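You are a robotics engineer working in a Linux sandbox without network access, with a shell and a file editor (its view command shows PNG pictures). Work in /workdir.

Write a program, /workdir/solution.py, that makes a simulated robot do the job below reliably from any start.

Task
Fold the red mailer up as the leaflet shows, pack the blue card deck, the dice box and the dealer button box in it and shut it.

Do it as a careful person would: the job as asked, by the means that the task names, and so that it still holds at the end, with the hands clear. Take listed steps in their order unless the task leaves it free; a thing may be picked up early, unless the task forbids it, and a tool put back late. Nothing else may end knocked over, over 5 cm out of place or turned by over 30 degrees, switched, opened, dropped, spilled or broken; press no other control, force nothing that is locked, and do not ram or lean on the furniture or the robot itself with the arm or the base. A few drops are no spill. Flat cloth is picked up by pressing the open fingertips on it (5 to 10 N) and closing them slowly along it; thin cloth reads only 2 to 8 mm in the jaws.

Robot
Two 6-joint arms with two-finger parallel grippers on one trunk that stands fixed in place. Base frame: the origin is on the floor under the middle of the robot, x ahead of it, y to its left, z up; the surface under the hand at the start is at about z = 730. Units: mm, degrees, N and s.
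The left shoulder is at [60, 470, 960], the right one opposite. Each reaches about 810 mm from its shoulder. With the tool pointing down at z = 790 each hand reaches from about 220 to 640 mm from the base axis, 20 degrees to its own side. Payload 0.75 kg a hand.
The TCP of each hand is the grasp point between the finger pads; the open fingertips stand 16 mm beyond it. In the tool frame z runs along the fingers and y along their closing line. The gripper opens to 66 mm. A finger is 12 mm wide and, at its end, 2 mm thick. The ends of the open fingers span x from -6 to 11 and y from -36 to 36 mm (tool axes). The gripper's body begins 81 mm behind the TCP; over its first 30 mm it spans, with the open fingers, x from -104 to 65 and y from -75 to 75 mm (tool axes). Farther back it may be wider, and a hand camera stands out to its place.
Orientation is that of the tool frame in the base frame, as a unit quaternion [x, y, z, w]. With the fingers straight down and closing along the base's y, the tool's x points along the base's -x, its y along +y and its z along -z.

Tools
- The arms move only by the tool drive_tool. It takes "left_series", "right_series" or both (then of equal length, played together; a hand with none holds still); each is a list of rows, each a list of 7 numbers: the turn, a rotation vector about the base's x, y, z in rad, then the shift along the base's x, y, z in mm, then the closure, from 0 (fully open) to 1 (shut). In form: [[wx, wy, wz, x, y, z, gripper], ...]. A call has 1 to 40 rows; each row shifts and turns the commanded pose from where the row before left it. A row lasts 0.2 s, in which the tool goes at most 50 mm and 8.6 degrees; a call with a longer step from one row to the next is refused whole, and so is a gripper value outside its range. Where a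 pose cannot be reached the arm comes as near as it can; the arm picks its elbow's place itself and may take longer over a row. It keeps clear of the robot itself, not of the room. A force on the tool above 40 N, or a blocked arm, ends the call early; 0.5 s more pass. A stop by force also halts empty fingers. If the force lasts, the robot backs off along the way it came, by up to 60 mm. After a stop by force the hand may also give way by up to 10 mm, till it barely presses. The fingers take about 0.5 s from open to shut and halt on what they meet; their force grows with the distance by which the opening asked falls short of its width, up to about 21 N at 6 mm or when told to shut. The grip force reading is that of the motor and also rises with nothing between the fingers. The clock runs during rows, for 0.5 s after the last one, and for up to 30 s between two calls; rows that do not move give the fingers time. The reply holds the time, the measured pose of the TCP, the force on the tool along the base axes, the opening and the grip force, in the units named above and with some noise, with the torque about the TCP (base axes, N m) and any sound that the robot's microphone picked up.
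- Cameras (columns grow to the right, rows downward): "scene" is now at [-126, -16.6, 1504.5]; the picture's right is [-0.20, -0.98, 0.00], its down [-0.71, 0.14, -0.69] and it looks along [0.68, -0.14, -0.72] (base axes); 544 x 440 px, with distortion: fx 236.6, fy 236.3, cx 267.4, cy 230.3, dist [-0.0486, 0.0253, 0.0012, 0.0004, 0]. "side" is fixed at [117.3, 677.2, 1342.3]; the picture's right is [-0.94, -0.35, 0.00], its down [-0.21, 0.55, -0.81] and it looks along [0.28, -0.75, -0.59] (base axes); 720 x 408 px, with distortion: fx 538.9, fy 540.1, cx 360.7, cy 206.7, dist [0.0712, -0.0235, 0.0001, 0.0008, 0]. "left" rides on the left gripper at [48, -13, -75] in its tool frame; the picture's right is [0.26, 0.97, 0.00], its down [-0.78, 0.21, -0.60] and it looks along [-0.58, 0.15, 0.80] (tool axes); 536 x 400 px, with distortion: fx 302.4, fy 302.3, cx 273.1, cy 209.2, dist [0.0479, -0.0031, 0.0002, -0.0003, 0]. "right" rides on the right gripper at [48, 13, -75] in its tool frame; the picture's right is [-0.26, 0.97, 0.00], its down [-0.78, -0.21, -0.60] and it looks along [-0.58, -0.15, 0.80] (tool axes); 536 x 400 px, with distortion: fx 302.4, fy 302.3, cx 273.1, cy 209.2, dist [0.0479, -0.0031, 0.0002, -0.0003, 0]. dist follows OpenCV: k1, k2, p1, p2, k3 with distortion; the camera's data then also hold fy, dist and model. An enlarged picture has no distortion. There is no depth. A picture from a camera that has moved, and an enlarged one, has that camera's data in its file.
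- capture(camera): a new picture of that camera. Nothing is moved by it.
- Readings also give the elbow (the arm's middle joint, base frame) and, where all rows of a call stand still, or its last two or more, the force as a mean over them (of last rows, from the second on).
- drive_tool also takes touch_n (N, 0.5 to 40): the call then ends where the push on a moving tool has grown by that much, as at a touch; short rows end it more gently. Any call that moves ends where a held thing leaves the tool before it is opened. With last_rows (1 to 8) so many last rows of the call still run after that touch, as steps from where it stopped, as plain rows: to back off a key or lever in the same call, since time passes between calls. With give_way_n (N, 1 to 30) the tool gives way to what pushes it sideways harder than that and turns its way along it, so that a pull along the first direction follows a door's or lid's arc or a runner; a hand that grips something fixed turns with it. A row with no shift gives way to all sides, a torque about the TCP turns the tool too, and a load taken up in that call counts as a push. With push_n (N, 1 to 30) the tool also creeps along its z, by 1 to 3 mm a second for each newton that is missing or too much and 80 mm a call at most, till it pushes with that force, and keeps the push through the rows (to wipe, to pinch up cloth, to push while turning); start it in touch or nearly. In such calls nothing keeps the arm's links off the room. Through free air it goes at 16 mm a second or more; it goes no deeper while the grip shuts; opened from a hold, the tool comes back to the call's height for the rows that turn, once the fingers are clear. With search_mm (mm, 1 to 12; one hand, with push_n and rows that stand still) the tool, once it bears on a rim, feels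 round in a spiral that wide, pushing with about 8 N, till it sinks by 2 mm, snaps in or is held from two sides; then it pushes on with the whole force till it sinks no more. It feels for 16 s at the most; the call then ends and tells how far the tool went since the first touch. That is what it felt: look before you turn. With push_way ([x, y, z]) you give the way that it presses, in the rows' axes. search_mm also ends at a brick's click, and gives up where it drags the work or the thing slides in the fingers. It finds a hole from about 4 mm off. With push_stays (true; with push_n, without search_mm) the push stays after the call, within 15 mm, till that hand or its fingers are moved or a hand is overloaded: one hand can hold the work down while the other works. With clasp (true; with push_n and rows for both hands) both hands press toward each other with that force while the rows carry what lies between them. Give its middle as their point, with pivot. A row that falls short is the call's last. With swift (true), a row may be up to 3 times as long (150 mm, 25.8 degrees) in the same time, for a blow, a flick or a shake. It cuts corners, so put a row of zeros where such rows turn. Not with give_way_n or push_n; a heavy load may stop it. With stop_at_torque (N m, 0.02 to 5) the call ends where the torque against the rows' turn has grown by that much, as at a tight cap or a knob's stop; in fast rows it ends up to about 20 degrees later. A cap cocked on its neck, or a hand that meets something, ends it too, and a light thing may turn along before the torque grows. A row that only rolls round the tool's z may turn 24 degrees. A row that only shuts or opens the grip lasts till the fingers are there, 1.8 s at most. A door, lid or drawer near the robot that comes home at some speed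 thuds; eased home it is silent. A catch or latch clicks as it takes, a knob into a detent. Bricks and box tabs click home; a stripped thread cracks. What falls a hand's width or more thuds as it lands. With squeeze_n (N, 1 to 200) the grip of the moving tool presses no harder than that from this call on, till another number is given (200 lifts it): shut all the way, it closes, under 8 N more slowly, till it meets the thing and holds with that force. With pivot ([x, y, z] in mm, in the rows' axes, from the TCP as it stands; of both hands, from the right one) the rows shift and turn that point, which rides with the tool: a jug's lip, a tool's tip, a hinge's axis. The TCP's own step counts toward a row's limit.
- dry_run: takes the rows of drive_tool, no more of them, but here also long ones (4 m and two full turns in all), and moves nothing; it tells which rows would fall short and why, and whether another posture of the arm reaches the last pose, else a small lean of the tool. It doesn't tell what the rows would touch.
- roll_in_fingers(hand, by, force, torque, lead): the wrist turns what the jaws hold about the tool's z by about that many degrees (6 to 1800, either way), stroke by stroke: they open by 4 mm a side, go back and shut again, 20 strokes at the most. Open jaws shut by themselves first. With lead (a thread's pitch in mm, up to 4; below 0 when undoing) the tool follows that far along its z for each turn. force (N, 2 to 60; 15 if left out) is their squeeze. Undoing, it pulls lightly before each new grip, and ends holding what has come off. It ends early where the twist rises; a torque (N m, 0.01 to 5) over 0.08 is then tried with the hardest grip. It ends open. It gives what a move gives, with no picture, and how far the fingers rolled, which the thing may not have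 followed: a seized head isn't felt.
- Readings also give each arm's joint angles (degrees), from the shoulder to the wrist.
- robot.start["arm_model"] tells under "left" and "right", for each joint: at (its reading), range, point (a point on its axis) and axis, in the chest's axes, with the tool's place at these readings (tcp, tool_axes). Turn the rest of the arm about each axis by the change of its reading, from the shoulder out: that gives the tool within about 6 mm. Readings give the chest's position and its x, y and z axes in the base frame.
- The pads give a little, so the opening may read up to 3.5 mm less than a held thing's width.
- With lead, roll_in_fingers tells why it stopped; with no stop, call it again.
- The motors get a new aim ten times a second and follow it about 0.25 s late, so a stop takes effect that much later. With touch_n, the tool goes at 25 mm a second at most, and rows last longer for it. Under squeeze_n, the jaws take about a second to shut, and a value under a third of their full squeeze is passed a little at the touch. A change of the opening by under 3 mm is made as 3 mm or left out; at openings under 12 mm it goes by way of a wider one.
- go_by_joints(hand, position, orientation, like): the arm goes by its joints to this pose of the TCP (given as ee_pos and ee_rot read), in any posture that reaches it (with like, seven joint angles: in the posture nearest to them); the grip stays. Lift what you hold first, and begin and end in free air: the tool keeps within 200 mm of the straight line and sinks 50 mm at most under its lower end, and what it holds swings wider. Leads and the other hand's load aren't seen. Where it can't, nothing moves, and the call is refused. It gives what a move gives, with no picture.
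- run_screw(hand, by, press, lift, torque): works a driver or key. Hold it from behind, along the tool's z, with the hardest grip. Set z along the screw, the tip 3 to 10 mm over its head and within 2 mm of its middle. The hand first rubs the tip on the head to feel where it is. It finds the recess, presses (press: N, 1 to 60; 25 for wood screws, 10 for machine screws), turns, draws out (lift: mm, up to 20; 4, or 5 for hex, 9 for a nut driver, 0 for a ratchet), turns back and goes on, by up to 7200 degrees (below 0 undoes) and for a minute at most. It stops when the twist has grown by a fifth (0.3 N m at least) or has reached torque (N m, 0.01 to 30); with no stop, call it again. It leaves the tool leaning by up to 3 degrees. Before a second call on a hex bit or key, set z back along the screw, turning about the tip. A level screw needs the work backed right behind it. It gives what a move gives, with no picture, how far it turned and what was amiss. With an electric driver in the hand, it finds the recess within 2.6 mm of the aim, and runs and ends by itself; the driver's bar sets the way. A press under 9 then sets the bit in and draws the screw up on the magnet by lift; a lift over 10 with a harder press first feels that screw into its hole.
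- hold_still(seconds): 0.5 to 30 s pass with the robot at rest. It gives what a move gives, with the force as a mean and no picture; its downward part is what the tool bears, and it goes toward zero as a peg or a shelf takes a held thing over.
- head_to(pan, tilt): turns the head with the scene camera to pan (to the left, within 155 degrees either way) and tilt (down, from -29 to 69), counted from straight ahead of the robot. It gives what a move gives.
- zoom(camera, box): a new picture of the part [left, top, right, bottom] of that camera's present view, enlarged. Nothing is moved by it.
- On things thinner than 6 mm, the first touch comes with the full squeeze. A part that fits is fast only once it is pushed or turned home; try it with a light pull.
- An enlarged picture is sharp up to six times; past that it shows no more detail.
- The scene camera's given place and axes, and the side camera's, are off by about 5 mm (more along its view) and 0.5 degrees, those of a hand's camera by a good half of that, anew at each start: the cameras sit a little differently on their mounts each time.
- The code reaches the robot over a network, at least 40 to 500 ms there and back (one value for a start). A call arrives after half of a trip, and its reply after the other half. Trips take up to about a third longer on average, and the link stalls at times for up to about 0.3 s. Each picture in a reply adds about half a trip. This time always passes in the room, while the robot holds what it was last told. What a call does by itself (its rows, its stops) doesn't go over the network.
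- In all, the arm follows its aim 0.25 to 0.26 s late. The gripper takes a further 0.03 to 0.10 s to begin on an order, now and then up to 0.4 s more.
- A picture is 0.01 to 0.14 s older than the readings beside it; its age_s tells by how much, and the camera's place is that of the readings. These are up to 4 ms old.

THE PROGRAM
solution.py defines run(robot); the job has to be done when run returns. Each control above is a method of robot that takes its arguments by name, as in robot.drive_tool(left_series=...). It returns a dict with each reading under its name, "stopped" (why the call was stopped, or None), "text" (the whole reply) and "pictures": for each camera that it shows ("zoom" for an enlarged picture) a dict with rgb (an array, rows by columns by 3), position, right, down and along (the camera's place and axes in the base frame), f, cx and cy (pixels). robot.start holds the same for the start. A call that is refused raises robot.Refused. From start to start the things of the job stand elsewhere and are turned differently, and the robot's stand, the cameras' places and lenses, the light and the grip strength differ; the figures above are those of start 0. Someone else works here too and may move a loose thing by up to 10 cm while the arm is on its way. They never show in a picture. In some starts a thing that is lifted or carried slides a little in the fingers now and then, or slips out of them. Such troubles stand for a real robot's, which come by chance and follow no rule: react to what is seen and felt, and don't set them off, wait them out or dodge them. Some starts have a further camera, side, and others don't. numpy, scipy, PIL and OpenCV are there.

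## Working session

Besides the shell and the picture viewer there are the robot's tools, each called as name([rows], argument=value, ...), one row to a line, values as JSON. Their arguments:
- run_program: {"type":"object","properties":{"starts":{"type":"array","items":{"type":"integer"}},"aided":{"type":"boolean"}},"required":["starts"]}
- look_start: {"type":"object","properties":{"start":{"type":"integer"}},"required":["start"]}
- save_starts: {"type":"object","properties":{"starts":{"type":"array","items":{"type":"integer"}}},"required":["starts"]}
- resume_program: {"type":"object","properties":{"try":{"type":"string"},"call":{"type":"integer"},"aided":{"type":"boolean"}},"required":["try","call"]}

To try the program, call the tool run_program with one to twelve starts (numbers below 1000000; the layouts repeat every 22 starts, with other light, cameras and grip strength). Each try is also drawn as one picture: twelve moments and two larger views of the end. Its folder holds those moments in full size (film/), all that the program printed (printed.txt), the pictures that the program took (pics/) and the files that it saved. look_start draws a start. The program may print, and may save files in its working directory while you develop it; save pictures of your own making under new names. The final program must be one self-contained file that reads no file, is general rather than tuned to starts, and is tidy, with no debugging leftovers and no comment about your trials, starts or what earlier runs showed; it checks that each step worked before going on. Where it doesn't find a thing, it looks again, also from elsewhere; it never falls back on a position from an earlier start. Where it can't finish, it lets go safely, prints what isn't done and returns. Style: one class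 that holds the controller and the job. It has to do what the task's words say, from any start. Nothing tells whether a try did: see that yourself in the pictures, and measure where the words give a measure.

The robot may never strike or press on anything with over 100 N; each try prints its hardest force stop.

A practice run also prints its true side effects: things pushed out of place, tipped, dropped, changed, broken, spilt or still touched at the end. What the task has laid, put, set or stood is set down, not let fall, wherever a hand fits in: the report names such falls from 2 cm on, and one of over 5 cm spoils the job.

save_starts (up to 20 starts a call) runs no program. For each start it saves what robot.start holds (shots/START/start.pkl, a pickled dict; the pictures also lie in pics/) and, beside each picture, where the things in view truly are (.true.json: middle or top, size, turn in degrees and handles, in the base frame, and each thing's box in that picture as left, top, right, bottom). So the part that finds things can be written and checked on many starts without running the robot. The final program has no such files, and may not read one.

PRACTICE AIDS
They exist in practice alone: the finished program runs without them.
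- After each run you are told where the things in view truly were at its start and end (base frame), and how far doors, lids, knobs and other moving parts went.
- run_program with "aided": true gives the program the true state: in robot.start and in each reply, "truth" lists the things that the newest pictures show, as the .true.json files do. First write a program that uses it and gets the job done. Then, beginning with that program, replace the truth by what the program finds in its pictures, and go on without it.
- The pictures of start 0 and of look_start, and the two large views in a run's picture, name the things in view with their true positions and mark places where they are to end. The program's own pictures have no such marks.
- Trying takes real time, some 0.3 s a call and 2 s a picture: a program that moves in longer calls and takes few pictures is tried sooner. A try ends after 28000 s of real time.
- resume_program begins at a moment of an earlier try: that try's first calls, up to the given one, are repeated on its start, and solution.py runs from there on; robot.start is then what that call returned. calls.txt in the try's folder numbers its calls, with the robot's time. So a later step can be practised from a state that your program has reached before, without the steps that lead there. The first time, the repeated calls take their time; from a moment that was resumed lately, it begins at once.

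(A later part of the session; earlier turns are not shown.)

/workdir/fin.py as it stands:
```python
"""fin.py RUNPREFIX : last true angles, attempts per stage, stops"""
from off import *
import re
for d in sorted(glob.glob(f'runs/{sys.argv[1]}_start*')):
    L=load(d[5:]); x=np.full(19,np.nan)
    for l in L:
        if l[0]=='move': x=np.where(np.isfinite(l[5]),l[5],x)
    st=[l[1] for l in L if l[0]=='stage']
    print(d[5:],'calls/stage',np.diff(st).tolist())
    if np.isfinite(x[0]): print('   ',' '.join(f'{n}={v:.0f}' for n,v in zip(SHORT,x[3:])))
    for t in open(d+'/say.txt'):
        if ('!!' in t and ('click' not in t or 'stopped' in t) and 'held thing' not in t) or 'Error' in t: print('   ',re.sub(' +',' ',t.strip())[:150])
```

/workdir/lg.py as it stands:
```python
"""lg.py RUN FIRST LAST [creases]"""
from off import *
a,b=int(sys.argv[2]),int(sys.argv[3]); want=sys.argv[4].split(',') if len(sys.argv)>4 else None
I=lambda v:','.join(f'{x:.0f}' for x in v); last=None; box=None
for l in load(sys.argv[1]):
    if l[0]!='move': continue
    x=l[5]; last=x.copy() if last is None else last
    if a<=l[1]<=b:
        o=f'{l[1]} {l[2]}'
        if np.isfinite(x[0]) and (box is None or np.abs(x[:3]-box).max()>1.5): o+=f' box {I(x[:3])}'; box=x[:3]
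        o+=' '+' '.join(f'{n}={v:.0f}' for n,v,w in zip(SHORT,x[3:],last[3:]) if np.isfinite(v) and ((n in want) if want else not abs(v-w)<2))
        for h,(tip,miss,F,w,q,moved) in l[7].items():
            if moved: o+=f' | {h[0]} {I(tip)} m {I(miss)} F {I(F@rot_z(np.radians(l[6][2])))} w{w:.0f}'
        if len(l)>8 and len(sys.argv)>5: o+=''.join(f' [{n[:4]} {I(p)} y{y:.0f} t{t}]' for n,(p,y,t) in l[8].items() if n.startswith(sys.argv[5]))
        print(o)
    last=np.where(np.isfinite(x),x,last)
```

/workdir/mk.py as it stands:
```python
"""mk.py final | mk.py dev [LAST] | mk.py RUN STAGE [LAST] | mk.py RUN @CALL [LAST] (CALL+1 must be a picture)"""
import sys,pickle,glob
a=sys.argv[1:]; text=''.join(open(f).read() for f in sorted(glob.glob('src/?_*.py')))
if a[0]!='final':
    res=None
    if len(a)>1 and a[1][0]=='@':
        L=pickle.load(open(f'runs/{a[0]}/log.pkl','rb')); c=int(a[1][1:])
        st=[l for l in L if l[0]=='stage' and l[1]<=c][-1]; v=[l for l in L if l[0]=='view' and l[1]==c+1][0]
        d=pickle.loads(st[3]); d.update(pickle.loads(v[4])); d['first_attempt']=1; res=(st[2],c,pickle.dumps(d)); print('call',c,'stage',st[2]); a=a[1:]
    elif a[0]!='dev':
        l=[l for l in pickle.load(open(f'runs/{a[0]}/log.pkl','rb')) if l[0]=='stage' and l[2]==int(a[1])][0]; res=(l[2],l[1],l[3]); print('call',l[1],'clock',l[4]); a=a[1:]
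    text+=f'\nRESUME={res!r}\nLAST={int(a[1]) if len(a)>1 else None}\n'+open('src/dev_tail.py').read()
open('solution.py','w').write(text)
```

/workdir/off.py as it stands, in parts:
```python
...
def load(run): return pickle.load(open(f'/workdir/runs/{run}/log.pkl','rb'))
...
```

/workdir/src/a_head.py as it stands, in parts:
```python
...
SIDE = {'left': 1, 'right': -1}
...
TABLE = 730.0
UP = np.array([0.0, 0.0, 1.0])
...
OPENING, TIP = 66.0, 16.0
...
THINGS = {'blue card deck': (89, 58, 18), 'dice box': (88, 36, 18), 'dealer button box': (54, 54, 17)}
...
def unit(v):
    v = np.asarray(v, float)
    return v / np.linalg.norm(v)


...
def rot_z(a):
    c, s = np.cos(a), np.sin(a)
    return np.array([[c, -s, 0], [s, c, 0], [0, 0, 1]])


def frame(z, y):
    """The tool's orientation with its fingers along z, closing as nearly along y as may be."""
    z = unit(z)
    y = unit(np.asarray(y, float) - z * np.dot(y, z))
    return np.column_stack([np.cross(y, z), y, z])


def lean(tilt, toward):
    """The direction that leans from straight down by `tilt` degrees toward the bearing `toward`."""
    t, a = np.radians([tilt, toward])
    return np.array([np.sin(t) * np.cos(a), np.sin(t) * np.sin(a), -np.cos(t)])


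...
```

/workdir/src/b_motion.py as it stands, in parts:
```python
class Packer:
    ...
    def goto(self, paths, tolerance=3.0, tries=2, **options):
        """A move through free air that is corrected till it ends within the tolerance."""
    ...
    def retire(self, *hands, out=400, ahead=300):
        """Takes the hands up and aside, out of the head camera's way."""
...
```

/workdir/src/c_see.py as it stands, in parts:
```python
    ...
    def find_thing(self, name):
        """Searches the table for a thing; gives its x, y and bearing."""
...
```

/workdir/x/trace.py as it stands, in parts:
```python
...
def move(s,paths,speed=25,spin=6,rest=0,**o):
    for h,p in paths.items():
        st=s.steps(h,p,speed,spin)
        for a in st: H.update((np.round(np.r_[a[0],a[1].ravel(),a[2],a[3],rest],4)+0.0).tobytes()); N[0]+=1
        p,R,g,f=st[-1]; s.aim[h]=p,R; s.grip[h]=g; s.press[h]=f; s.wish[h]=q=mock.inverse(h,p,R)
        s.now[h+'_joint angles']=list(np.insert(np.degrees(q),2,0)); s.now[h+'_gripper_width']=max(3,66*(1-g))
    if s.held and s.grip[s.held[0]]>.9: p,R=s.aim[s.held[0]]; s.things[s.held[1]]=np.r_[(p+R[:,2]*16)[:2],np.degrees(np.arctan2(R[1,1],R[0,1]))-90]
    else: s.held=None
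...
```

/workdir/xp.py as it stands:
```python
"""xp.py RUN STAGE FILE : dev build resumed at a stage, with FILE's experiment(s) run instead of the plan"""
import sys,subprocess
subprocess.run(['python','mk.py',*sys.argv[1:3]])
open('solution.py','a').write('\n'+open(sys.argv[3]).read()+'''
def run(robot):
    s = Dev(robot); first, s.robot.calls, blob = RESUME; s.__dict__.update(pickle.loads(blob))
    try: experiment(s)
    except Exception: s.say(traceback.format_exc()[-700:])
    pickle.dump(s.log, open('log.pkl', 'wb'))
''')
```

```bash
cd /workdir; python fin.py 073 | cut -c1-200; grep "passed its limit" runs/073_*/say.txt | cut -c1-150; sed -n 1,40p runs/073_start70/say.txt | cut -c1-200;  python lg.py 073_start70 36 70 F blue | cut -c1-170
```

```text
073_start66 calls/stage [38, 17, 18, 17, 18, 34, 33, 10, 34, 56, 41, 29, 32, 30, 35, 43]
    F=89 B=91 LID=91 TK=88 LFE=90 LBE=90 LW=92 LO=90 LT=87 LI=93 RFE=90 RBE=90 RW=100 RO=90 RT=89 RI=90
    !! 305 latch_side 1377 ['heard: click, click', 'stopped in row 13 (left hand): the force on the tool passed its limit at 40 N (the readings are from a
073_start68 calls/stage [38, 18, 18, 1, 17, 32, 35, 10, 33, 55, 40, 28, 27, 31, 34, 43]
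    F=89 B=91 LID=91 TK=88 LFE=90 LBE=90 LW=92 LO=90 LT=93 LI=86 RFE=90 RBE=90 RW=99 RO=90 RT=92 RI=87
073_start69 calls/stage [38, 17, 1, 17, 26, 33, 43, 11, 34, 53, 40, 34, 28, 28, 34, 42]
    F=89 B=91 LID=91 TK=88 LFE=90 LBE=90 LW=92 LO=90 LT=93 LI=87 RFE=90 RBE=90 RW=99 RO=90 RT=90 RI=89
073_start70 calls/stage [38]
    F=0 B=-0 LID=-0 TK=-0 LFE=-0 LBE=0 LW=0 LO=-0 LT=0 LI=0 RFE=-0 RBE=0 RW=0 RO=-0 RT=0 RI=0
    !! 56 goto 597 ['left hand out of reach, approached as far as the arm can: row 1 (row 1: joint 2 at its end (1 is at the shoulder); short by 8.0 mm an
    !! 57 grasp 900 ['left hand out of reach, approached as far as the arm can: row 2 (row 2: joint 2 at its end (1 is at the shoulder); short by 7.0 mm a
    !! 58 grasp 904 ['left hand out of reach, approached as far as the arm can: row 1 (row 1: joint 2 at its end (1 is at the shoulder); short by 17.0 mm 
    !! 59 grasp 905 ['left hand out of reach, approached as far as the arm can: row 1 (row 1: joint 2 at its end (1 is at the shoulder); short by 6.0 mm a
    !! 60 release 647 ['left hand out of reach, approached as far as the arm can: row 1 (row 1: joint 2 at its end (1 is at the shoulder); short by 8.0 mm
    !! 67 goto 597 ['left hand out of reach, approached as far as the arm can: row 3 (row 3: joint 2 at its end (1 is at the shoulder); short by 13.0 mm a
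    !! 69 goto 597 ['left hand out of reach, approached as far as the arm can: row 2 (row 2: joint 2 at its end (1 is at the shoulder); short by 7.0 mm an
    !! 70 grasp 900 ['left hand out of reach, approached as far as the arm can: row 1 (row 1: joint 2 at its end (1 is at the shoulder); short by 6.0 mm a
    !! 71 grasp 904 ['left hand out of reach, approached as far as the arm can: row 1 (row 1: joint 2 at its end (1 is at the shoulder); short by 13.0 mm 
    !! 72 grasp 905 ['left hand out of reach, approached as far as the arm can: row 1 (row 1: joint 2 at its end (1 is at the shoulder); short by 6.0 mm a
    !! 73 release 647 ['left hand out of reach, approached as far as the arm can: row 1 (row 1: joint 2 at its end (1 is at the shoulder); short by 8.0 mm
    !! 80 goto 597 ['left hand out of reach, approached as far as the arm can: row 2 (row 2: joint 2 at its end (1 is at the shoulder); short by 12.0 mm a
    !! 82 goto 597 ['left hand out of reach, approached as far as the arm can: row 2 (row 2: joint 2 at its end (1 is at the shoulder); short by 7.0 mm an
    !! 83 grasp 900 ['left hand out of reach, approached as far as the arm can: row 2 (row 2: joint 2 at its end (1 is at the shoulder); short by 5.0 mm a
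    !! 84 grasp 904 ['left hand out of reach, approached as far as the arm can: row 1 (row 1: joint 2 at its end (1 is at the shoulder); short by 11.0 mm 
    !! 85 grasp 905 ['left hand out of reach, approached as far as the arm can: row 1 (row 1: joint 2 at its end (1 is at the shoulder); short by 7.0 mm a
    !! 86 release 647 ['left hand out of reach, approached as far as the arm can: row 1 (row 1: joint 2 at its end (1 is at the shoulder); short by 8.0 mm
    !! 93 goto 597 ['left hand out of reach, approached as far as the arm can: row 2 (row 2: joint 2 at its end (1 is at the shoulder); short by 12.0 mm a
    !! 95 goto 597 ['left hand out of reach, approached as far as the arm can: row 1 (row 1: joint 2 at its end (1 is at the shoulder); short by 6.0 mm an
    !! 96 grasp 900 ['left hand out of reach, approached as far as the arm can: row 1 (row 1: joint 2 at its end (1 is at the shoulder); short by 6.0 mm a
    !! 97 grasp 904 ['left hand out of reach, approached as far as the arm can: row 1 (row 1: joint 2 at its end (1 is at the shoulder); short by 12.0 mm 
    !! 98 grasp 905 ['left hand out of reach, approached as far as the arm can: row 1 (row 1: joint 2 at its end (1 is at the shoulder); short by 7.0 mm a
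    !! 99 release 647 ['left hand out of reach, approached as far as the arm can: row 1 (row 1: joint 2 at its end (1 is at the shoulder); short by 9.0 mm
    !! 106 goto 597 ['left hand out of reach, approached as far as the arm can: row 3 (row 3: joint 2 at its end (1 is at the shoulder); short by 12.0 mm 
    !! 108 goto 597 ['left hand out of reach, approached as far as the arm can: row 1 (row 1: joint 2 at its end (1 is at the shoulder); short by 7.0 mm a
    !! 109 grasp 900 ['left hand out of reach, approached as far as the arm can: row 1 (row 1: joint 2 at its end (1 is at the shoulder); short by 5.0 mm 
    !! 110 grasp 904 ['left hand out of reach, approached as far as the arm can: row 1 (row 1: joint 2 at its end (1 is at the shoulder); short by 10.0 mm
    !! 111 grasp 905 ['left hand out of reach, approached as far as the arm can: row 1 (row 1: joint 2 at its end (1 is at the shoulder); short by 8.0 mm 
    !! 112 release 647 ['left hand out of reach, approached as far as the arm can: row 1 (row 1: joint 2 at its end (1 is at the shoulder); short by 8.0 m
    !! 119 goto 597 ['left hand out of reach, approached as far as the arm can: row 2 (row 2: joint 2 at its end (1 is at the shoulder); short by 23.0 mm 
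    !! 128 goto 597 ['left hand out of reach, approached as far as the arm can: row 2 (row 2: joint 2 at its end (1 is at the shoulder); short by 12.0 mm 
    !! 137 goto 597 ['left hand out of reach, approached as far as the arm can: row 3 (row 3: joint 2 at its end (1 is at the shoulder); short by 22.0 mm 
    !! 139 goto 597 ['left hand out of reach, approached as far as the arm can: row 3 (row 3: joint 2 at its end (1 is at the shoulder); short by 6.0 mm a
    !! 140 grasp 900 ['left hand out of reach, approached as far as the arm can: row 1 (row 1: joint 2 at its end (1 is at the shoulder); short by 5.0 mm 
    !! 141 grasp 904 ['left hand out of reach, approached as far as the arm can: row 1 (row 1: joint 2 at its end (1 is at the shoulder); short by 10.0 mm
    !! 142 grasp 905 ['left hand out of reach, approached as far as the arm can: row 1 (row 1: joint 2 at its end (1 is at the shoulder); short by 8.0 mm 
    !! 143 release 647 ['left hand out of reach, approached as far as the arm can: row 1 (row 1: joint 2 at its end (1 is at the shoulder); short by 9.0 m
    !! 150 goto 597 ['left hand out of reach, approached as far as the arm can: row 2 (row 2: joint 2 at its end (1 is at the shoulder); short by 24.0 mm 
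    raise RuntimeError('no attempt worked')
    RuntimeError: no attempt worked
073_start74 calls/stage [38, 16, 16, 17, 17, 49, 35, 11, 33, 50, 40, 28, 29, 30, 34, 40]
    F=89 B=91 LID=91 TK=88 LFE=90 LBE=90 LW=92 LO=90 LT=93 LI=86 RFE=90 RBE=90 RW=99 RO=90 RT=92 RI=87
    !! 115 lift_edge 1078 ['stopped in row 3 (left hand): the force on the tool passed its limit at 40 N (the readings are from after the stop); the comma
    !! 312 latch_side 1377 ['heard: click, click', 'stopped in row 13 (left hand): the force on the tool passed its limit at 40 N (the readings are from a
073_start76 calls/stage [38, 16, 1, 16, 17, 32, 33, 10, 35, 70, 39, 25, 27, 27, 34, 40]
    F=89 B=91 LID=91 TK=88 LFE=90 LBE=90 LW=92 LO=90 LT=91 LI=89 RFE=90 RBE=90 RW=99 RO=90 RT=92 RI=87
    !! 211 lift_edge 1072 ['stopped in row 17 (left hand): the force on the tool passed its limit at 40 N (the readings are from after the stop); the comm
073_start77 calls/stage [38, 16, 15, 1, 25, 32, 34, 11, 34, 53, 42, 25, 25, 27, 34, 42]
    F=89 B=91 LID=91 TK=88 LFE=90 LBE=90 LW=92 LO=90 LT=94 LI=86 RFE=90 RBE=90 RW=99 RO=90 RT=90 RI=89
073_start78 calls/stage [38, 16, 17, 14, 25, 30, 34, 10, 34, 51, 39, 26, 31, 27, 33, 40]
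    F=89 B=91 LID=91 TK=88 LFE=90 LBE=90 LW=92 LO=90 LT=94 LI=86 RFE=90 RBE=90 RW=99 RO=90 RT=93 RI=87
    !! 89 slide 988 ["right hand out of reach, approached as far as the arm can: row 6 (row 6: the arm would meet the robot's body; short by 5.0 mm and 1.
073_start79 calls/stage [38, 16, 14, 19, 17, 32, 36, 10, 35, 52, 41, 30, 27, 34, 33, 41]
    F=89 B=91 LID=91 TK=88 LFE=90 LBE=90 LW=92 LO=90 LT=91 LI=88 RFE=90 RBE=90 RW=100 RO=90 RT=92 RI=87
073_start82 calls/stage [38, 19, 14, 1, 17, 32, 34, 11, 34, 50, 39, 26, 28, 31, 33, 42]
    F=89 B=91 LID=91 TK=88 LFE=90 LBE=90 LW=92 LO=90 LT=94 LI=86 RFE=90 RBE=90 RW=100 RO=90 RT=92 RI=87
073_start84 calls/stage [38, 17, 17, 14, 17, 33, 35, 11, 33, 51, 42, 27, 30, 29, 36, 42]
    F=89 B=91 LID=91 TK=88 LFE=90 LBE=90 LW=94 LO=90 LT=94 LI=86 RFE=90 RBE=90 RW=99 RO=90 RT=92 RI=87
073_start85 calls/stage [38, 17, 16, 16, 17, 33, 33, 11, 34, 53, 40, 24, 26, 26, 35, 43]
    F=89 B=91 LID=91 TK=88 LFE=90 LBE=90 LW=93 LO=90 LT=93 LI=87 RFE=90 RBE=90 RW=99 RO=90 RT=92 RI=87
runs/073_start66/say.txt:  !! 305 latch_side 1377 ['heard: click, click', 'stopped in row 13 (left hand): the force on the tool passed its limit at 40
runs/073_start74/say.txt:  !! 115 lift_edge 1078 ['stopped in row 3 (left hand): the force on the tool passed its limit at 40 N (the readings are from
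runs/073_start74/say.txt:  !! 312 latch_side 1377 ['heard: click, click', 'stopped in row 13 (left hand): the force on the tool passed its limit at 40
runs/073_start76/say.txt:  !! 211 lift_edge 1072 ['stopped in row 17 (left hand): the force on the tool passed its limit at 40 N (the readings are fro
== 0 finding the mailer call 0 real 0
left [-0.7 -0.1  0.2  2.  -2.4 -1.8  0.  -0.  -0.  -0.1 -0.3 -0.1] [-0.3  3.  -3.3  2.6 -3.1 -3. ] [ 0.1 -0.2  0.1]
right [ 0.3  0.2 -0.4 -0.6 -2.8  3.6  0.   0.  -0.  -0.2 -0.2 -0. ] [-0.8 -2.3 -2.3 -4.8 -1.3 -2.8] [ 0.1 -0.3  0.1]
scene [ 8.4 -4.9  7.8] [-0.4  0.1  0.1]
blank True [283.2 -52.6 -19.6] true [273. -51. -20.]
left [-0.7  0.   0.2  2.  -2.4 -1.8 -0.  -0.  -0.  -0.1 -0.3 -0.1] [-0.3  3.  -3.3  2.7 -3.2 -2.8] [ 0.1 -0.2  0.1]
right [ 0.3  0.1 -0.4 -0.6 -2.8  3.6  0.   0.  -0.  -0.2 -0.1 -0. ] [-0.8 -2.4 -2.1 -5.  -1.2 -2.9] [ 0.1 -0.2  0.1]
scene [ 9.3 -5.8  8.2] [-0.4  0.2  0.1]
blank True [283.3 -52.8 -19.6] true [273. -51. -20.]
== 1 setting the blue card deck aside call 38 real 88
39 found blue card deck [578.6 263.   42. ] ([570.0, 262.0, 739.0], -48.0, 0)
40 found dice box [ 571.5 -289.3  116. ] ([559.0, -289.0, 739.0], 116.0, 0)
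41 found dealer button box [ 316.8 -309.7   22. ] ([305.0, -308.0, 738.0], 23.0, 0)
49 found blue card deck [666.5 248.4  32. ] ([657.0, 247.0, 739.0], -59.0, 0)
  !! 56 goto 597 ['left hand out of reach, approached as far as the arm can: row 1 (row 1: joint 2 at its end (1 is at the shoulder); short by 8.0 mm and 1.0 degrees)']
  !! 57 grasp 900 ['left hand out of reach, approached as far as the arm can: row 2 (row 2: joint 2 at its end (1 is at the shoulder); short by 7.0 mm and 0.0 degrees)']
  !! 58 grasp 904 ['left hand out of reach, approached as far as the arm can: row 1 (row 1: joint 2 at its end (1 is at the shoulder); short by 17.0 mm and 0.0 degrees)']
  !! 59 grasp 905 ['left hand out of reach, approached as far as the arm can: row 1 (row 1: joint 2 at its end (1 is at the shoulder); short by 6.0 mm and 0.0 degrees)']
  !! 60 release 647 ['left hand out of reach, approached as far as the arm can: row 1 (row 1: joint 2 at its end (1 is at the shoulder); short by 8.0 mm and 0.0 degrees)']
62 found blue card deck [677.3 238.2  34. ] ([668.0, 237.0, 739.0], -57.0, 0)
  !! 67 goto 597 ['left hand out of reach, approached as far as the arm can: row 3 (row 3: joint 2 at its end (1 is at the shoulder); short by 13.0 mm and 0.0 degrees)']
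  !! 69 goto 597 ['left hand out of reach, approached as far as the arm can: row 2 (row 2: joint 2 at its end (1 is at the shoulder); short by 7.0 mm and 0.0 degrees)']
  !! 70 grasp 900 ['left hand out of reach, approached as far as the arm can: row 1 (row 1: joint 2 at its end (1 is at the shoulder); short by 6.0 mm and 0.0 degrees)']
  !! 71 grasp 904 ['left hand out of reach, approached as far as the arm can: row 1 (row 1: joint 2 at its end (1 is at the shoulder); short by 13.0 mm and 0.0 degrees)']
  !! 72 grasp 905 ['left hand out of reach, approached as far as the arm can: row 1 (row 1: joint 2 at its end (1 is at the shoulder); short by 6.0 mm and 0.0 degrees)']
  !! 73 release 647 ['left hand out of reach, approached as far as the arm can: row 1 (row 1: joint 2 at its end (1 is at the shoulder); short by 8.0 mm and 0.0 degrees)']
75 found blue card deck [677.3 238.2  34. ] ([668.0, 237.0, 739.0], -57.0, 0)
  !! 80 goto 597 ['left hand out of reach, approached as far as the arm can: row 2 (row 2: joint 2 at its end (1 is at the shoulder); short by 12.0 mm and 0.0 degrees)']
  !! 82 goto 597 ['left hand out of reach, approached as far as the arm can: row 2 (row 2: joint 2 at its end (1 is at the shoulder); short by 7.0 mm and 0.0 degrees)']
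  !! 83 grasp 900 ['left hand out of reach, approached as far as the arm can: row 2 (row 2: joint 2 at its end (1 is at the shoulder); short by 5.0 mm and 0.0 degrees)']
  !! 84 grasp 904 ['left hand out of reach, approached as far as the arm can: row 1 (row 1: joint 2 at its end (1 is at the shoulder); short by 11.0 mm and 0.0 degrees)']
  !! 85 grasp 905 ['left hand out of reach, approached as far as the arm can: row 1 (row 1: joint 2 at its end (1 is at the shoulder); short by 7.0 mm and 0.0 degrees)']
  !! 86 release 647 ['left hand out of reach, approached as far as the arm can: row 1 (row 1: joint 2 at its end (1 is at the shoulder); short by 8.0 mm and 0.0 degrees)']
88 found blue card deck [677.3 238.2  34. ] ([668.0, 237.0, 739.0], -57.0, 0)
  !! 93 goto 597 ['left hand out of reach, approached as far as the arm can: row 2 (row 2: joint 2 at its end (1 is at the shoulder); short by 12.0 mm and 0.0 degrees)']
  !! 95 goto 597 ['left hand out of reach, approached as far as the arm can: row 1 (row 1: joint 2 at its end (1 is at the shoulder); short by 6.0 mm and 0.0 degrees)']
  !! 96 grasp 900 ['left hand out of reach, approached as far as the arm can: row 1 (row 1: joint 2 at its end (1 is at the shoulder); short by 6.0 mm and 0.0 degrees)']
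  !! 97 grasp 904 ['left hand out of reach, approached as far as the arm can: row 1 (row 1: joint 2 at its end (1 is at the shoulder); short by 12.0 mm and 0.0 degrees)']
  !! 98 grasp 905 ['left hand out of reach, approached as far as the arm can: row 1 (row 1: joint 2 at its end (1 is at the shoulder); short by 7.0 mm and 0.0 degrees)']
  !! 99 release 647 ['left hand out of reach, approached as far as the arm can: row 1 (row 1: joint 2 at its end (1 is at the shoulder); short by 9.0 mm and 0.0 degrees)']
42 pick box 273,-51,-20  | l 145,349,103 m -1,1,-2 F -12,3,0 w66 [blue 164,393,9 y-48 t0]
44 pick  | l 164,379,44 m 1,1,2 F -13,1,1 w66 [blue 194,398,9 y-50 t0]
45 pick  | l 165,378,43 m 2,0,1 F 3,-1,3 w66 [blue 251,408,9 y-59 t0]
47 release  | l 155,365,87 m -2,-0,-3 F 5,-0,-4 w66 [blue 251,408,9 y-59 t0]
48 retire  | l -138,429,183 m -1,-3,-1 F 7,-2,1 w66 [blue 251,408,9 y-59 t0]
50 pick  | l 226,367,106 m 1,-2,1 F -19,5,-0 w66 [blue 251,408,9 y-59 t0]
52 pick  | l 249,396,47 m -0,1,5 F -14,1,2 w66 [blue 251,408,9 y-59 t0]
53 pick  | l 247,397,39 m -2,1,-3 F 2,-0,1 w66 [blue 251,408,9 y-59 t0]
54 pick  | l 243,396,34 m -6,0,-8 F -1,0,-0 w66 [blue 251,408,9 y-59 t0]
56 grasp  | l 243,395,32 m 0,0,0 F -3,-0,3 w66 [blue 251,408,9 y-59 t0]
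57 grasp  | l 244,399,27 m 0,0,0 F 3,-2,3 w66 [blue 251,408,9 y-59 t0]
58 grasp  | l 243,401,22 m 0,0,0 F 4,-2,2 w0 [blue 251,408,9 y-59 t0]
59 grasp  | l 244,403,21 m 0,0,0 F 4,-2,2 w0 [blue 251,408,9 y-59 t0]
60 release  | l 246,404,21 m 0,0,0 F 4,-2,5 w0 [blue 252,408,9 y-59 t0]
61 retire  | l -142,439,166 m -6,7,-18 F 7,-0,0 w66 [blue 265,402,9 y-57 t0]
63 pick  | l 235,364,108 m -6,2,3 F -16,3,1 w66 [blue 265,402,9 y-57 t0]
64 pick  | l 235,363,99 m -6,1,-6 F 12,-3,-1 w66 [blue 265,402,9 y-57 t0]
65 pick  | l 231,363,96 m -9,1,-9 F 6,-1,0 w66 [blue 265,402,9 y-57 t0]
67 pick  | l 235,392,39 m 0,0,0 F -16,2,3 w66 [blue 265,402,9 y-57 t0]
69 grasp  | l 235,397,32 m 0,0,0 F -19,3,3 w66 [blue 265,402,9 y-57 t0]
70 grasp  | l 236,397,29 m 0,0,0 F -20,1,3 w66 [blue 265,402,9 y-57 t0]
```

```bash
cd /workdir && python - <<'E'
from off import *
import json
names=set()
for k in range(20):
    T={t['name']:t for f in glob.glob(f'shots/{k}/pics/*.true.json') for t in json.load(open(f))['things']}
    o=''
    for n in THINGS:
        x,y=T[n]['centre'][:2]; o+=' (%3.0f,%4.0f r%3.0f)'%(x,y,np.hypot(x-60,abs(y)-470))
    ex=[(n,t['centre'],t.get('size'),t.get('yaw')) for n,t in T.items() if n not in THINGS and 'mailer' not in n]
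    print(k,o,ex)
# moves by someone: thing displaced while no hand is within 30 mm / not held
for d in sorted(sum((glob.glob(f'runs/{p}_*') for p in ('057','058','059','063','064','070','073')),[])):
    try: L=[l for l in load(d[5:]) if l[0]=='move' and len(l)>8]
    except Exception: continue
    last={}
    for l in L:
        M=rot_z(np.radians(l[6][2]))
        for n,(p,y,t) in l[8].items():
            P=M@p+[*l[6][:2],0]
            if n in last and np.linalg.norm((P-last[n])[:2])>8 and l[2] in('pick','release','retire','hover','calibrate') and P[2]<11 and last[n][2]<11: print(d[5:],l[1],l[2],n[:4],last[n][:2].round(),P[:2].round())
            last[n]=P
E
```

```text
0  (551, 270 r530) (527,-207 r536) (532,-305 r500) []
1  (550, 213 r553) (581,-295 r550) (440,-313 r411) []
2  (459, 239 r461) (395,-288 r381) (574,-313 r537) []
3  (435,  97 r529) (556,-379 r504) (379,-431 r321) []
4  (570, 262 r551) (559,-289 r531) (305,-308 r294) []
5  (526, 190 r544) (440,-354 r397) (477,-251 r471) []
6  (453, 101 r539) (528,-331 r488) (400,-409 r345) []
7  (563, 269 r542) (571,-299 r539) (320,-342 r290) []
8  (434, 261 r428) (487,-166 r524) (425,-296 r404) []
9  (426, 323 r394) (346,-286 r340) (517,-264 r501) []
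10  (513,  92 r590) (549,-316 r513) (404,-350 r364) []
11  (434, 173 r478) (400,-391 r349) (581,-332 r539) []
12  (515, 314 r481) (431,-311 r404) (515,-197 r531) []
13  (526, 313 r492) (535,-213 r540) (489,-314 r456) []
14  (464, 213 r479) (441,-311 r413) (558,-305 r525) []
15  (450, 235 r455) (361,-277 r358) (531,-345 r487) []
16  (555, 157 r586) (526,-262 r510) (515,-362 r468) []
17  (546, 266 r527) (546,-264 r528) (442,-244 r444) []
18  (513, 262 r498) (578,-252 r562) (402,-305 r380) []
19  (499, 248 r492) (516,-279 r494) (425,-334 r390) []
058_start11 315 pick blue [532. 407.] [509. 425.]
058_start11 316 pick blue [509. 425.] [487. 442.]
058_start7 57 pick dice [ 571. -299.] [ 554. -290.]
058_start7 58 pick dice [ 554. -290.] [ 517. -268.]
059_start0 410 pick deal [ 539. -525.] [ 487. -555.]
059_start0 412 release deal [ 487. -555.] [ 478. -560.]
059_start2 316 pick blue [538. 404.] [527. 449.]
059_start2 318 release blue [527. 449.] [515. 494.]
059_start3 45 pick blue [439. 100.] [493. 139.]
063_start18 364 pick blue [539. 401.] [505. 433.]
063_start18 365 pick blue [505. 433.] [499. 439.]
063_start4 44 pick blue [570. 262.] [596. 271.]
063_start4 46 release blue [596. 271.] [634. 283.]
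064_start22 44 pick blue [551. 270.] [577. 316.]
064_start25 44 pick blue [435.  97.] [449.  70.]
064_start25 45 pick blue [449.  70.] [469.  33.]
064_start33 44 pick blue [435. 173.] [427. 218.]
064_start33 45 pick blue [427. 218.] [423. 245.]
064_start35 322 pick blue [551. 403.] [591. 443.]
070_start45 324 pick blue [542. 398.] [509. 344.]
070_start49 312 pick blue [544. 399.] [548. 451.]
070_start49 314 release blue [548. 451.] [551. 483.]
070_start55 330 pick dice [ 549. -435.] [ 550. -499.]
070_start58 63 pick dice [ 441. -311.] [ 479. -356.]
070_start58 65 release dice [ 479. -356.] [ 494. -374.]
070_start61 330 pick blue [537. 401.] [583. 428.]
073_start69 319 pick blue [531. 402.] [555. 396.]
073_start69 320 pick blue [555. 396.] [579. 389.]
073_start70 44 pick blue [570. 262.] [600. 257.]
073_start70 45 pick blue [600. 257.] [657. 247.]
073_start70 61 retire blue [658. 247.] [668. 237.]
073_start70 113 retire blue [670. 237.] [679. 229.]
```

View /workdir/start0/pics/000_side.png

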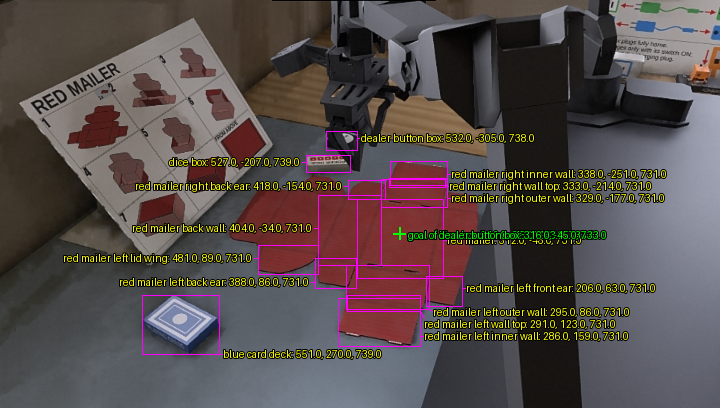

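```bash
cd /workdir && cat > x/drag.py <<'E'
def drag(s, name, hand, force, dist, pull=0.5):
    place = s.find_thing(name)
    sh = np.array([60, 470 * SIDE[hand]]); out = unit(np.r_[place[:2] - sh, 0]); r = np.linalg.norm(place[:2] - sh)
    def press(d, h, f=0, p=0):
        tilt = np.interp(r - d, [560, 700], [22, 42])
        R = frame(lean(tilt, np.degrees(np.arctan2(out[1], out[0]))), np.cross(UP, out))
        return np.r_[place[:2], TABLE + THINGS[name][2] + h] - d * out - TIP * R[:, 2], R, 1, -f * UP - p * out
    s.goto({hand: [press(40, 80), press(0, 20)]}, 4)
    s.move({hand: [press(0, 3), press(0, 2, force)]}, speed=5)
    s.move({hand: [press(d, 2, force, pull * force) for d in np.linspace(0, dist, 4)[1:]]}, speed=8, rest=1)
    s.move({hand: [press(dist, 3), press(dist, 50)]}, speed=10)
    s.retire(hand)
def experiment(s):
    drag(s, 'blue card deck', 'left', 8, 40)
    drag(s, 'blue card deck', 'left', 14, 40)
    drag(s, 'dice box', 'right', 8, 40)
    drag(s, 'dice box', 'right', 14, 40)
    s.find_thing('blue card deck'); s.find_thing('dice box')
E
python xp.py 073_start70 @48 x/drag.py
```

```text
call 48 stage 1
```

resume_program(try="073_start70", call=48, aided=true)

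```text
start 70: the program ran to its end; ended at 170 s after 26 calls; force stops 0; side effects: none; picture: runs/074_start70/film.png
truly, at the start (base frame, mm): red mailer middle [273.0, -51.0, 731.0], turned -110.0 degrees; blue card deck middle [570.0, 262.0, 739.0], turned -48.0 degrees; red mailer inside top [277.0, -52.0, 733.0], turned -110.0 degrees; dice box middle [559.0, -289.0, 739.0], turned 116.0 degrees; dealer button box middle [305.0, -308.0, 738.0], turned 23.0 degrees; red mailer left outer wall middle [319.0, 74.0, 731.0], turned to -0.0 degrees (shut 90.0, open 0.0); red mailer left wall top middle [331.0, 109.0, 731.0], turned to 0.0 degrees (shut 90.0, open 0.0); red mailer left inner wall middle [344.0, 143.0, 731.0], turned to 0.0 degrees (shut 90.0, open 0.0); red mailer left back ear middle [401.0, 32.0, 731.0], turned to 0.0 degrees (shut 90.0, open 0.0); red mailer right lid wing middle [408.0, -220.0, 731.0], turned to 0.0 degrees (shut 90.0, open 0.0); red mailer left front ear middle [229.0, 95.0, 731.0], turned to -0.0 degrees (shut 90.0, open 0.0); red mailer right back ear middle [318.0, -196.0, 731.0], turned to 0.0 degrees (shut 90.0, open 0.0); red mailer back wall middle [361.0, -83.0, 731.0], turned to -0.0 degrees (shut 90.0, open 0.0); red mailer left lid wing middle [485.0, -8.0, 731.0], turned to 0.0 degrees (shut 90.0, open 0.0); red mailer front wall middle [186.0, -19.0, 731.0], turned to 0.0 degrees (shut 90.0, open 0.0); red mailer lid middle [447.0, -114.0, 731.0], turned to -0.0 degrees (shut 90.0, open 0.0)
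truly, at the end (base frame, mm): red mailer middle [273.0, -51.0, 731.0], turned -110.0 degrees; blue card deck middle [580.0, 275.0, 739.0], turned -58.0 degrees; red mailer inside top [277.0, -52.0, 733.0], turned -110.0 degrees; dice box middle [483.0, -318.0, 739.0], turned 116.0 degrees; dealer button box middle [305.0, -308.0, 738.0], turned 23.0 degrees; red mailer right inner wall middle [203.0, -245.0, 731.0], turned to 0.0 degrees (shut 90.0, open 0.0); red mailer right wall top middle [215.0, -210.0, 731.0], turned to 0.0 degrees (shut 90.0, open 0.0); red mailer right back ear middle [318.0, -196.0, 731.0], turned to 0.0 degrees (shut 90.0, open 0.0); red mailer right lid wing middle [408.0, -220.0, 731.0], turned to 0.0 degrees (shut 90.0, open 0.0); red mailer right outer wall middle [228.0, -175.0, 731.0], turned to -0.0 degrees (shut 90.0, open 0.0); red mailer left inner wall middle [344.0, 143.0, 731.0], turned to 0.0 degrees (shut 90.0, open 0.0); red mailer left wall top middle [331.0, 109.0, 731.0], turned to 0.0 degrees (shut 90.0, open 0.0); red mailer right front ear middle [146.0, -133.0, 731.0], turned to -0.0 degrees (shut 90.0, open 0.0); red mailer left front ear middle [229.0, 95.0, 731.0], turned to -0.0 degrees (shut 90.0, open 0.0); red mailer back wall middle [361.0, -83.0, 731.0], turned to -0.0 degrees (shut 90.0, open 0.0); red mailer lid middle [447.0, -114.0, 731.0], turned to -0.0 degrees (shut 90.0, open 0.0)
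truly, parts that move: red mailer left outer wall turns from 90 (shut) to 0 (open) degrees: -0 at the start, -0 to -0 on the way, -0 at the end; red mailer left wall top turns from 90 (shut) to 0 (open) degrees: 0 at the start, 0 to 0 on the way, 0 at the end; red mailer left inner wall turns from 90 (shut) to 0 (open) degrees: 0 at the start, 0 to 0 on the way, 0 at the end; red mailer left back ear turns from 90 (shut) to 0 (open) degrees: 0 at the start, 0 to 0 on the way, 0 at the end; red mailer right lid wing turns from 90 (shut) to 0 (open) degrees: 0 at the start, 0 to 0 on the way, 0 at the end; red mailer left front ear turns from 90 (shut) to 0 (open) degrees: -0 at the start, -0 to -0 on the way, -0 at the end; red mailer right back ear turns from 90 (shut) to 0 (open) degrees: 0 at the start, 0 to 0 on the way, 0 at the end; red mailer back wall turns from 90 (shut) to 0 (open) degrees: -0 at the start, -0 to -0 on the way, -0 at the end
```

```bash
cd /workdir && cut -c1-170 runs/074_start70/say.txt; python lg.py 074_start70 48 90 X d | cut -c1-150 | head -30
```

```text
49 found blue card deck [666.5 248.4  32. ] ([657.0, 247.0, 739.0], -59.0, 0)
55 found blue card deck [629.4 262.7  32. ] ([620.0, 261.0, 739.0], -58.0, 0)
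61 found dice box [ 571.5 -289.3  116. ] ([559.0, -289.0, 739.0], 116.0, 0)
67 found dice box [ 532.8 -305.5  116. ] ([521.0, -304.0, 739.0], 116.0, 0)
73 found blue card deck [589.2 276.4  32. ] ([580.0, 275.0, 739.0], -58.0, 0)
74 found dice box [ 494.9 -319.   116. ] ([483.0, -318.0, 739.0], 116.0, 0)
50 drag box 273,-51,-20  | l 258,410,39 m -2,-2,1 F -12,2,4 w0 [dice 339,-130,9 y116 t0] [deal 106,-233,8 y23 t0]
51 drag  | l 263,413,23 m 3,0,2 F -14,0,16 w0 [dice 339,-130,9 y116 t0] [deal 106,-233,8 y23 t0]
52 drag  | l 222,414,22 m 2,2,2 F 11,-1,6 w0 [dice 339,-130,9 y116 t0] [deal 106,-233,8 y23 t0]
53 drag  | l 218,414,61 m -2,1,-7 F -1,-0,-5 w0 [dice 339,-130,9 y116 t0] [deal 106,-233,8 y23 t0]
54 retire  | l -133,433,179 m 3,1,-5 F 6,-1,0 w0 [dice 339,-130,9 y116 t0] [deal 106,-233,8 y23 t0]
56 drag  | l 219,415,35 m -1,2,-3 F -11,0,4 w0 [dice 339,-130,9 y116 t0] [deal 106,-233,8 y23 t0]
57 drag  | l 223,414,22 m 3,0,2 F -10,1,19 w0 [dice 339,-130,9 y116 t0] [deal 106,-233,8 y23 t0]
58 drag  | l 180,414,21 m -0,0,1 F 12,-0,10 w0 [dice 339,-130,9 y116 t0] [deal 106,-233,8 y23 t0]
59 drag  | l 181,413,66 m 1,-1,-2 F -0,-0,-6 w0 [dice 339,-130,9 y116 t0] [deal 106,-233,8 y23 t0]
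60 retire  | l -133,433,182 m 3,1,-2 F 6,-0,0 w0 [dice 339,-130,9 y116 t0] [deal 106,-233,8 y23 t0]
62 drag  | r 348,-125,39 m -3,1,1 F -8,-6,3 w0 [dice 339,-130,9 y116 t0] [deal 106,-233,8 y23 t0]
63 drag  | r 352,-128,18 m 1,-2,-2 F -9,-6,10 w0 [dice 340,-130,9 y116 t0] [deal 106,-233,8 y23 t0]
64 drag  | r 321,-156,18 m 2,-4,-2 F 8,7,3 w0 [dice 309,-157,9 y116 t0] [deal 106,-233,8 y23 t0]
65 drag  | r 322,-155,65 m 2,-3,-3 F -0,-1,-6 w0 [dice 308,-157,9 y116 t0] [deal 106,-233,8 y23 t0]
66 retire  | r 136,-321,184 m 4,0,0 F 6,5,1 w0 [dice 308,-157,9 y116 t0] [deal 106,-233,8 y23 t0]
68 drag  | r 318,-153,37 m -2,1,-1 F -7,-6,2 w0 [dice 308,-157,9 y116 t0] [deal 106,-233,8 y23 t0]
69 drag  | r 322,-157,18 m 2,-3,-2 F -8,-6,17 w0 [dice 308,-157,9 y116 t0] [deal 106,-233,8 y23 t0]
70 drag  | r 290,-183,18 m 2,-3,-2 F 8,7,8 w0 [dice 276,-183,9 y116 t0] [deal 106,-233,8 y23 t0]
71 drag  | r 292,-182,65 m 3,-3,-3 F -1,-1,-5 w0 [dice 277,-183,9 y116 t0] [deal 106,-233,8 y23 t0]
72 retire  | r 137,-322,185 m 5,-1,1 F 6,5,1 w0 [dice 277,-183,9 y116 t0] [deal 106,-233,8 y23 t0]
```

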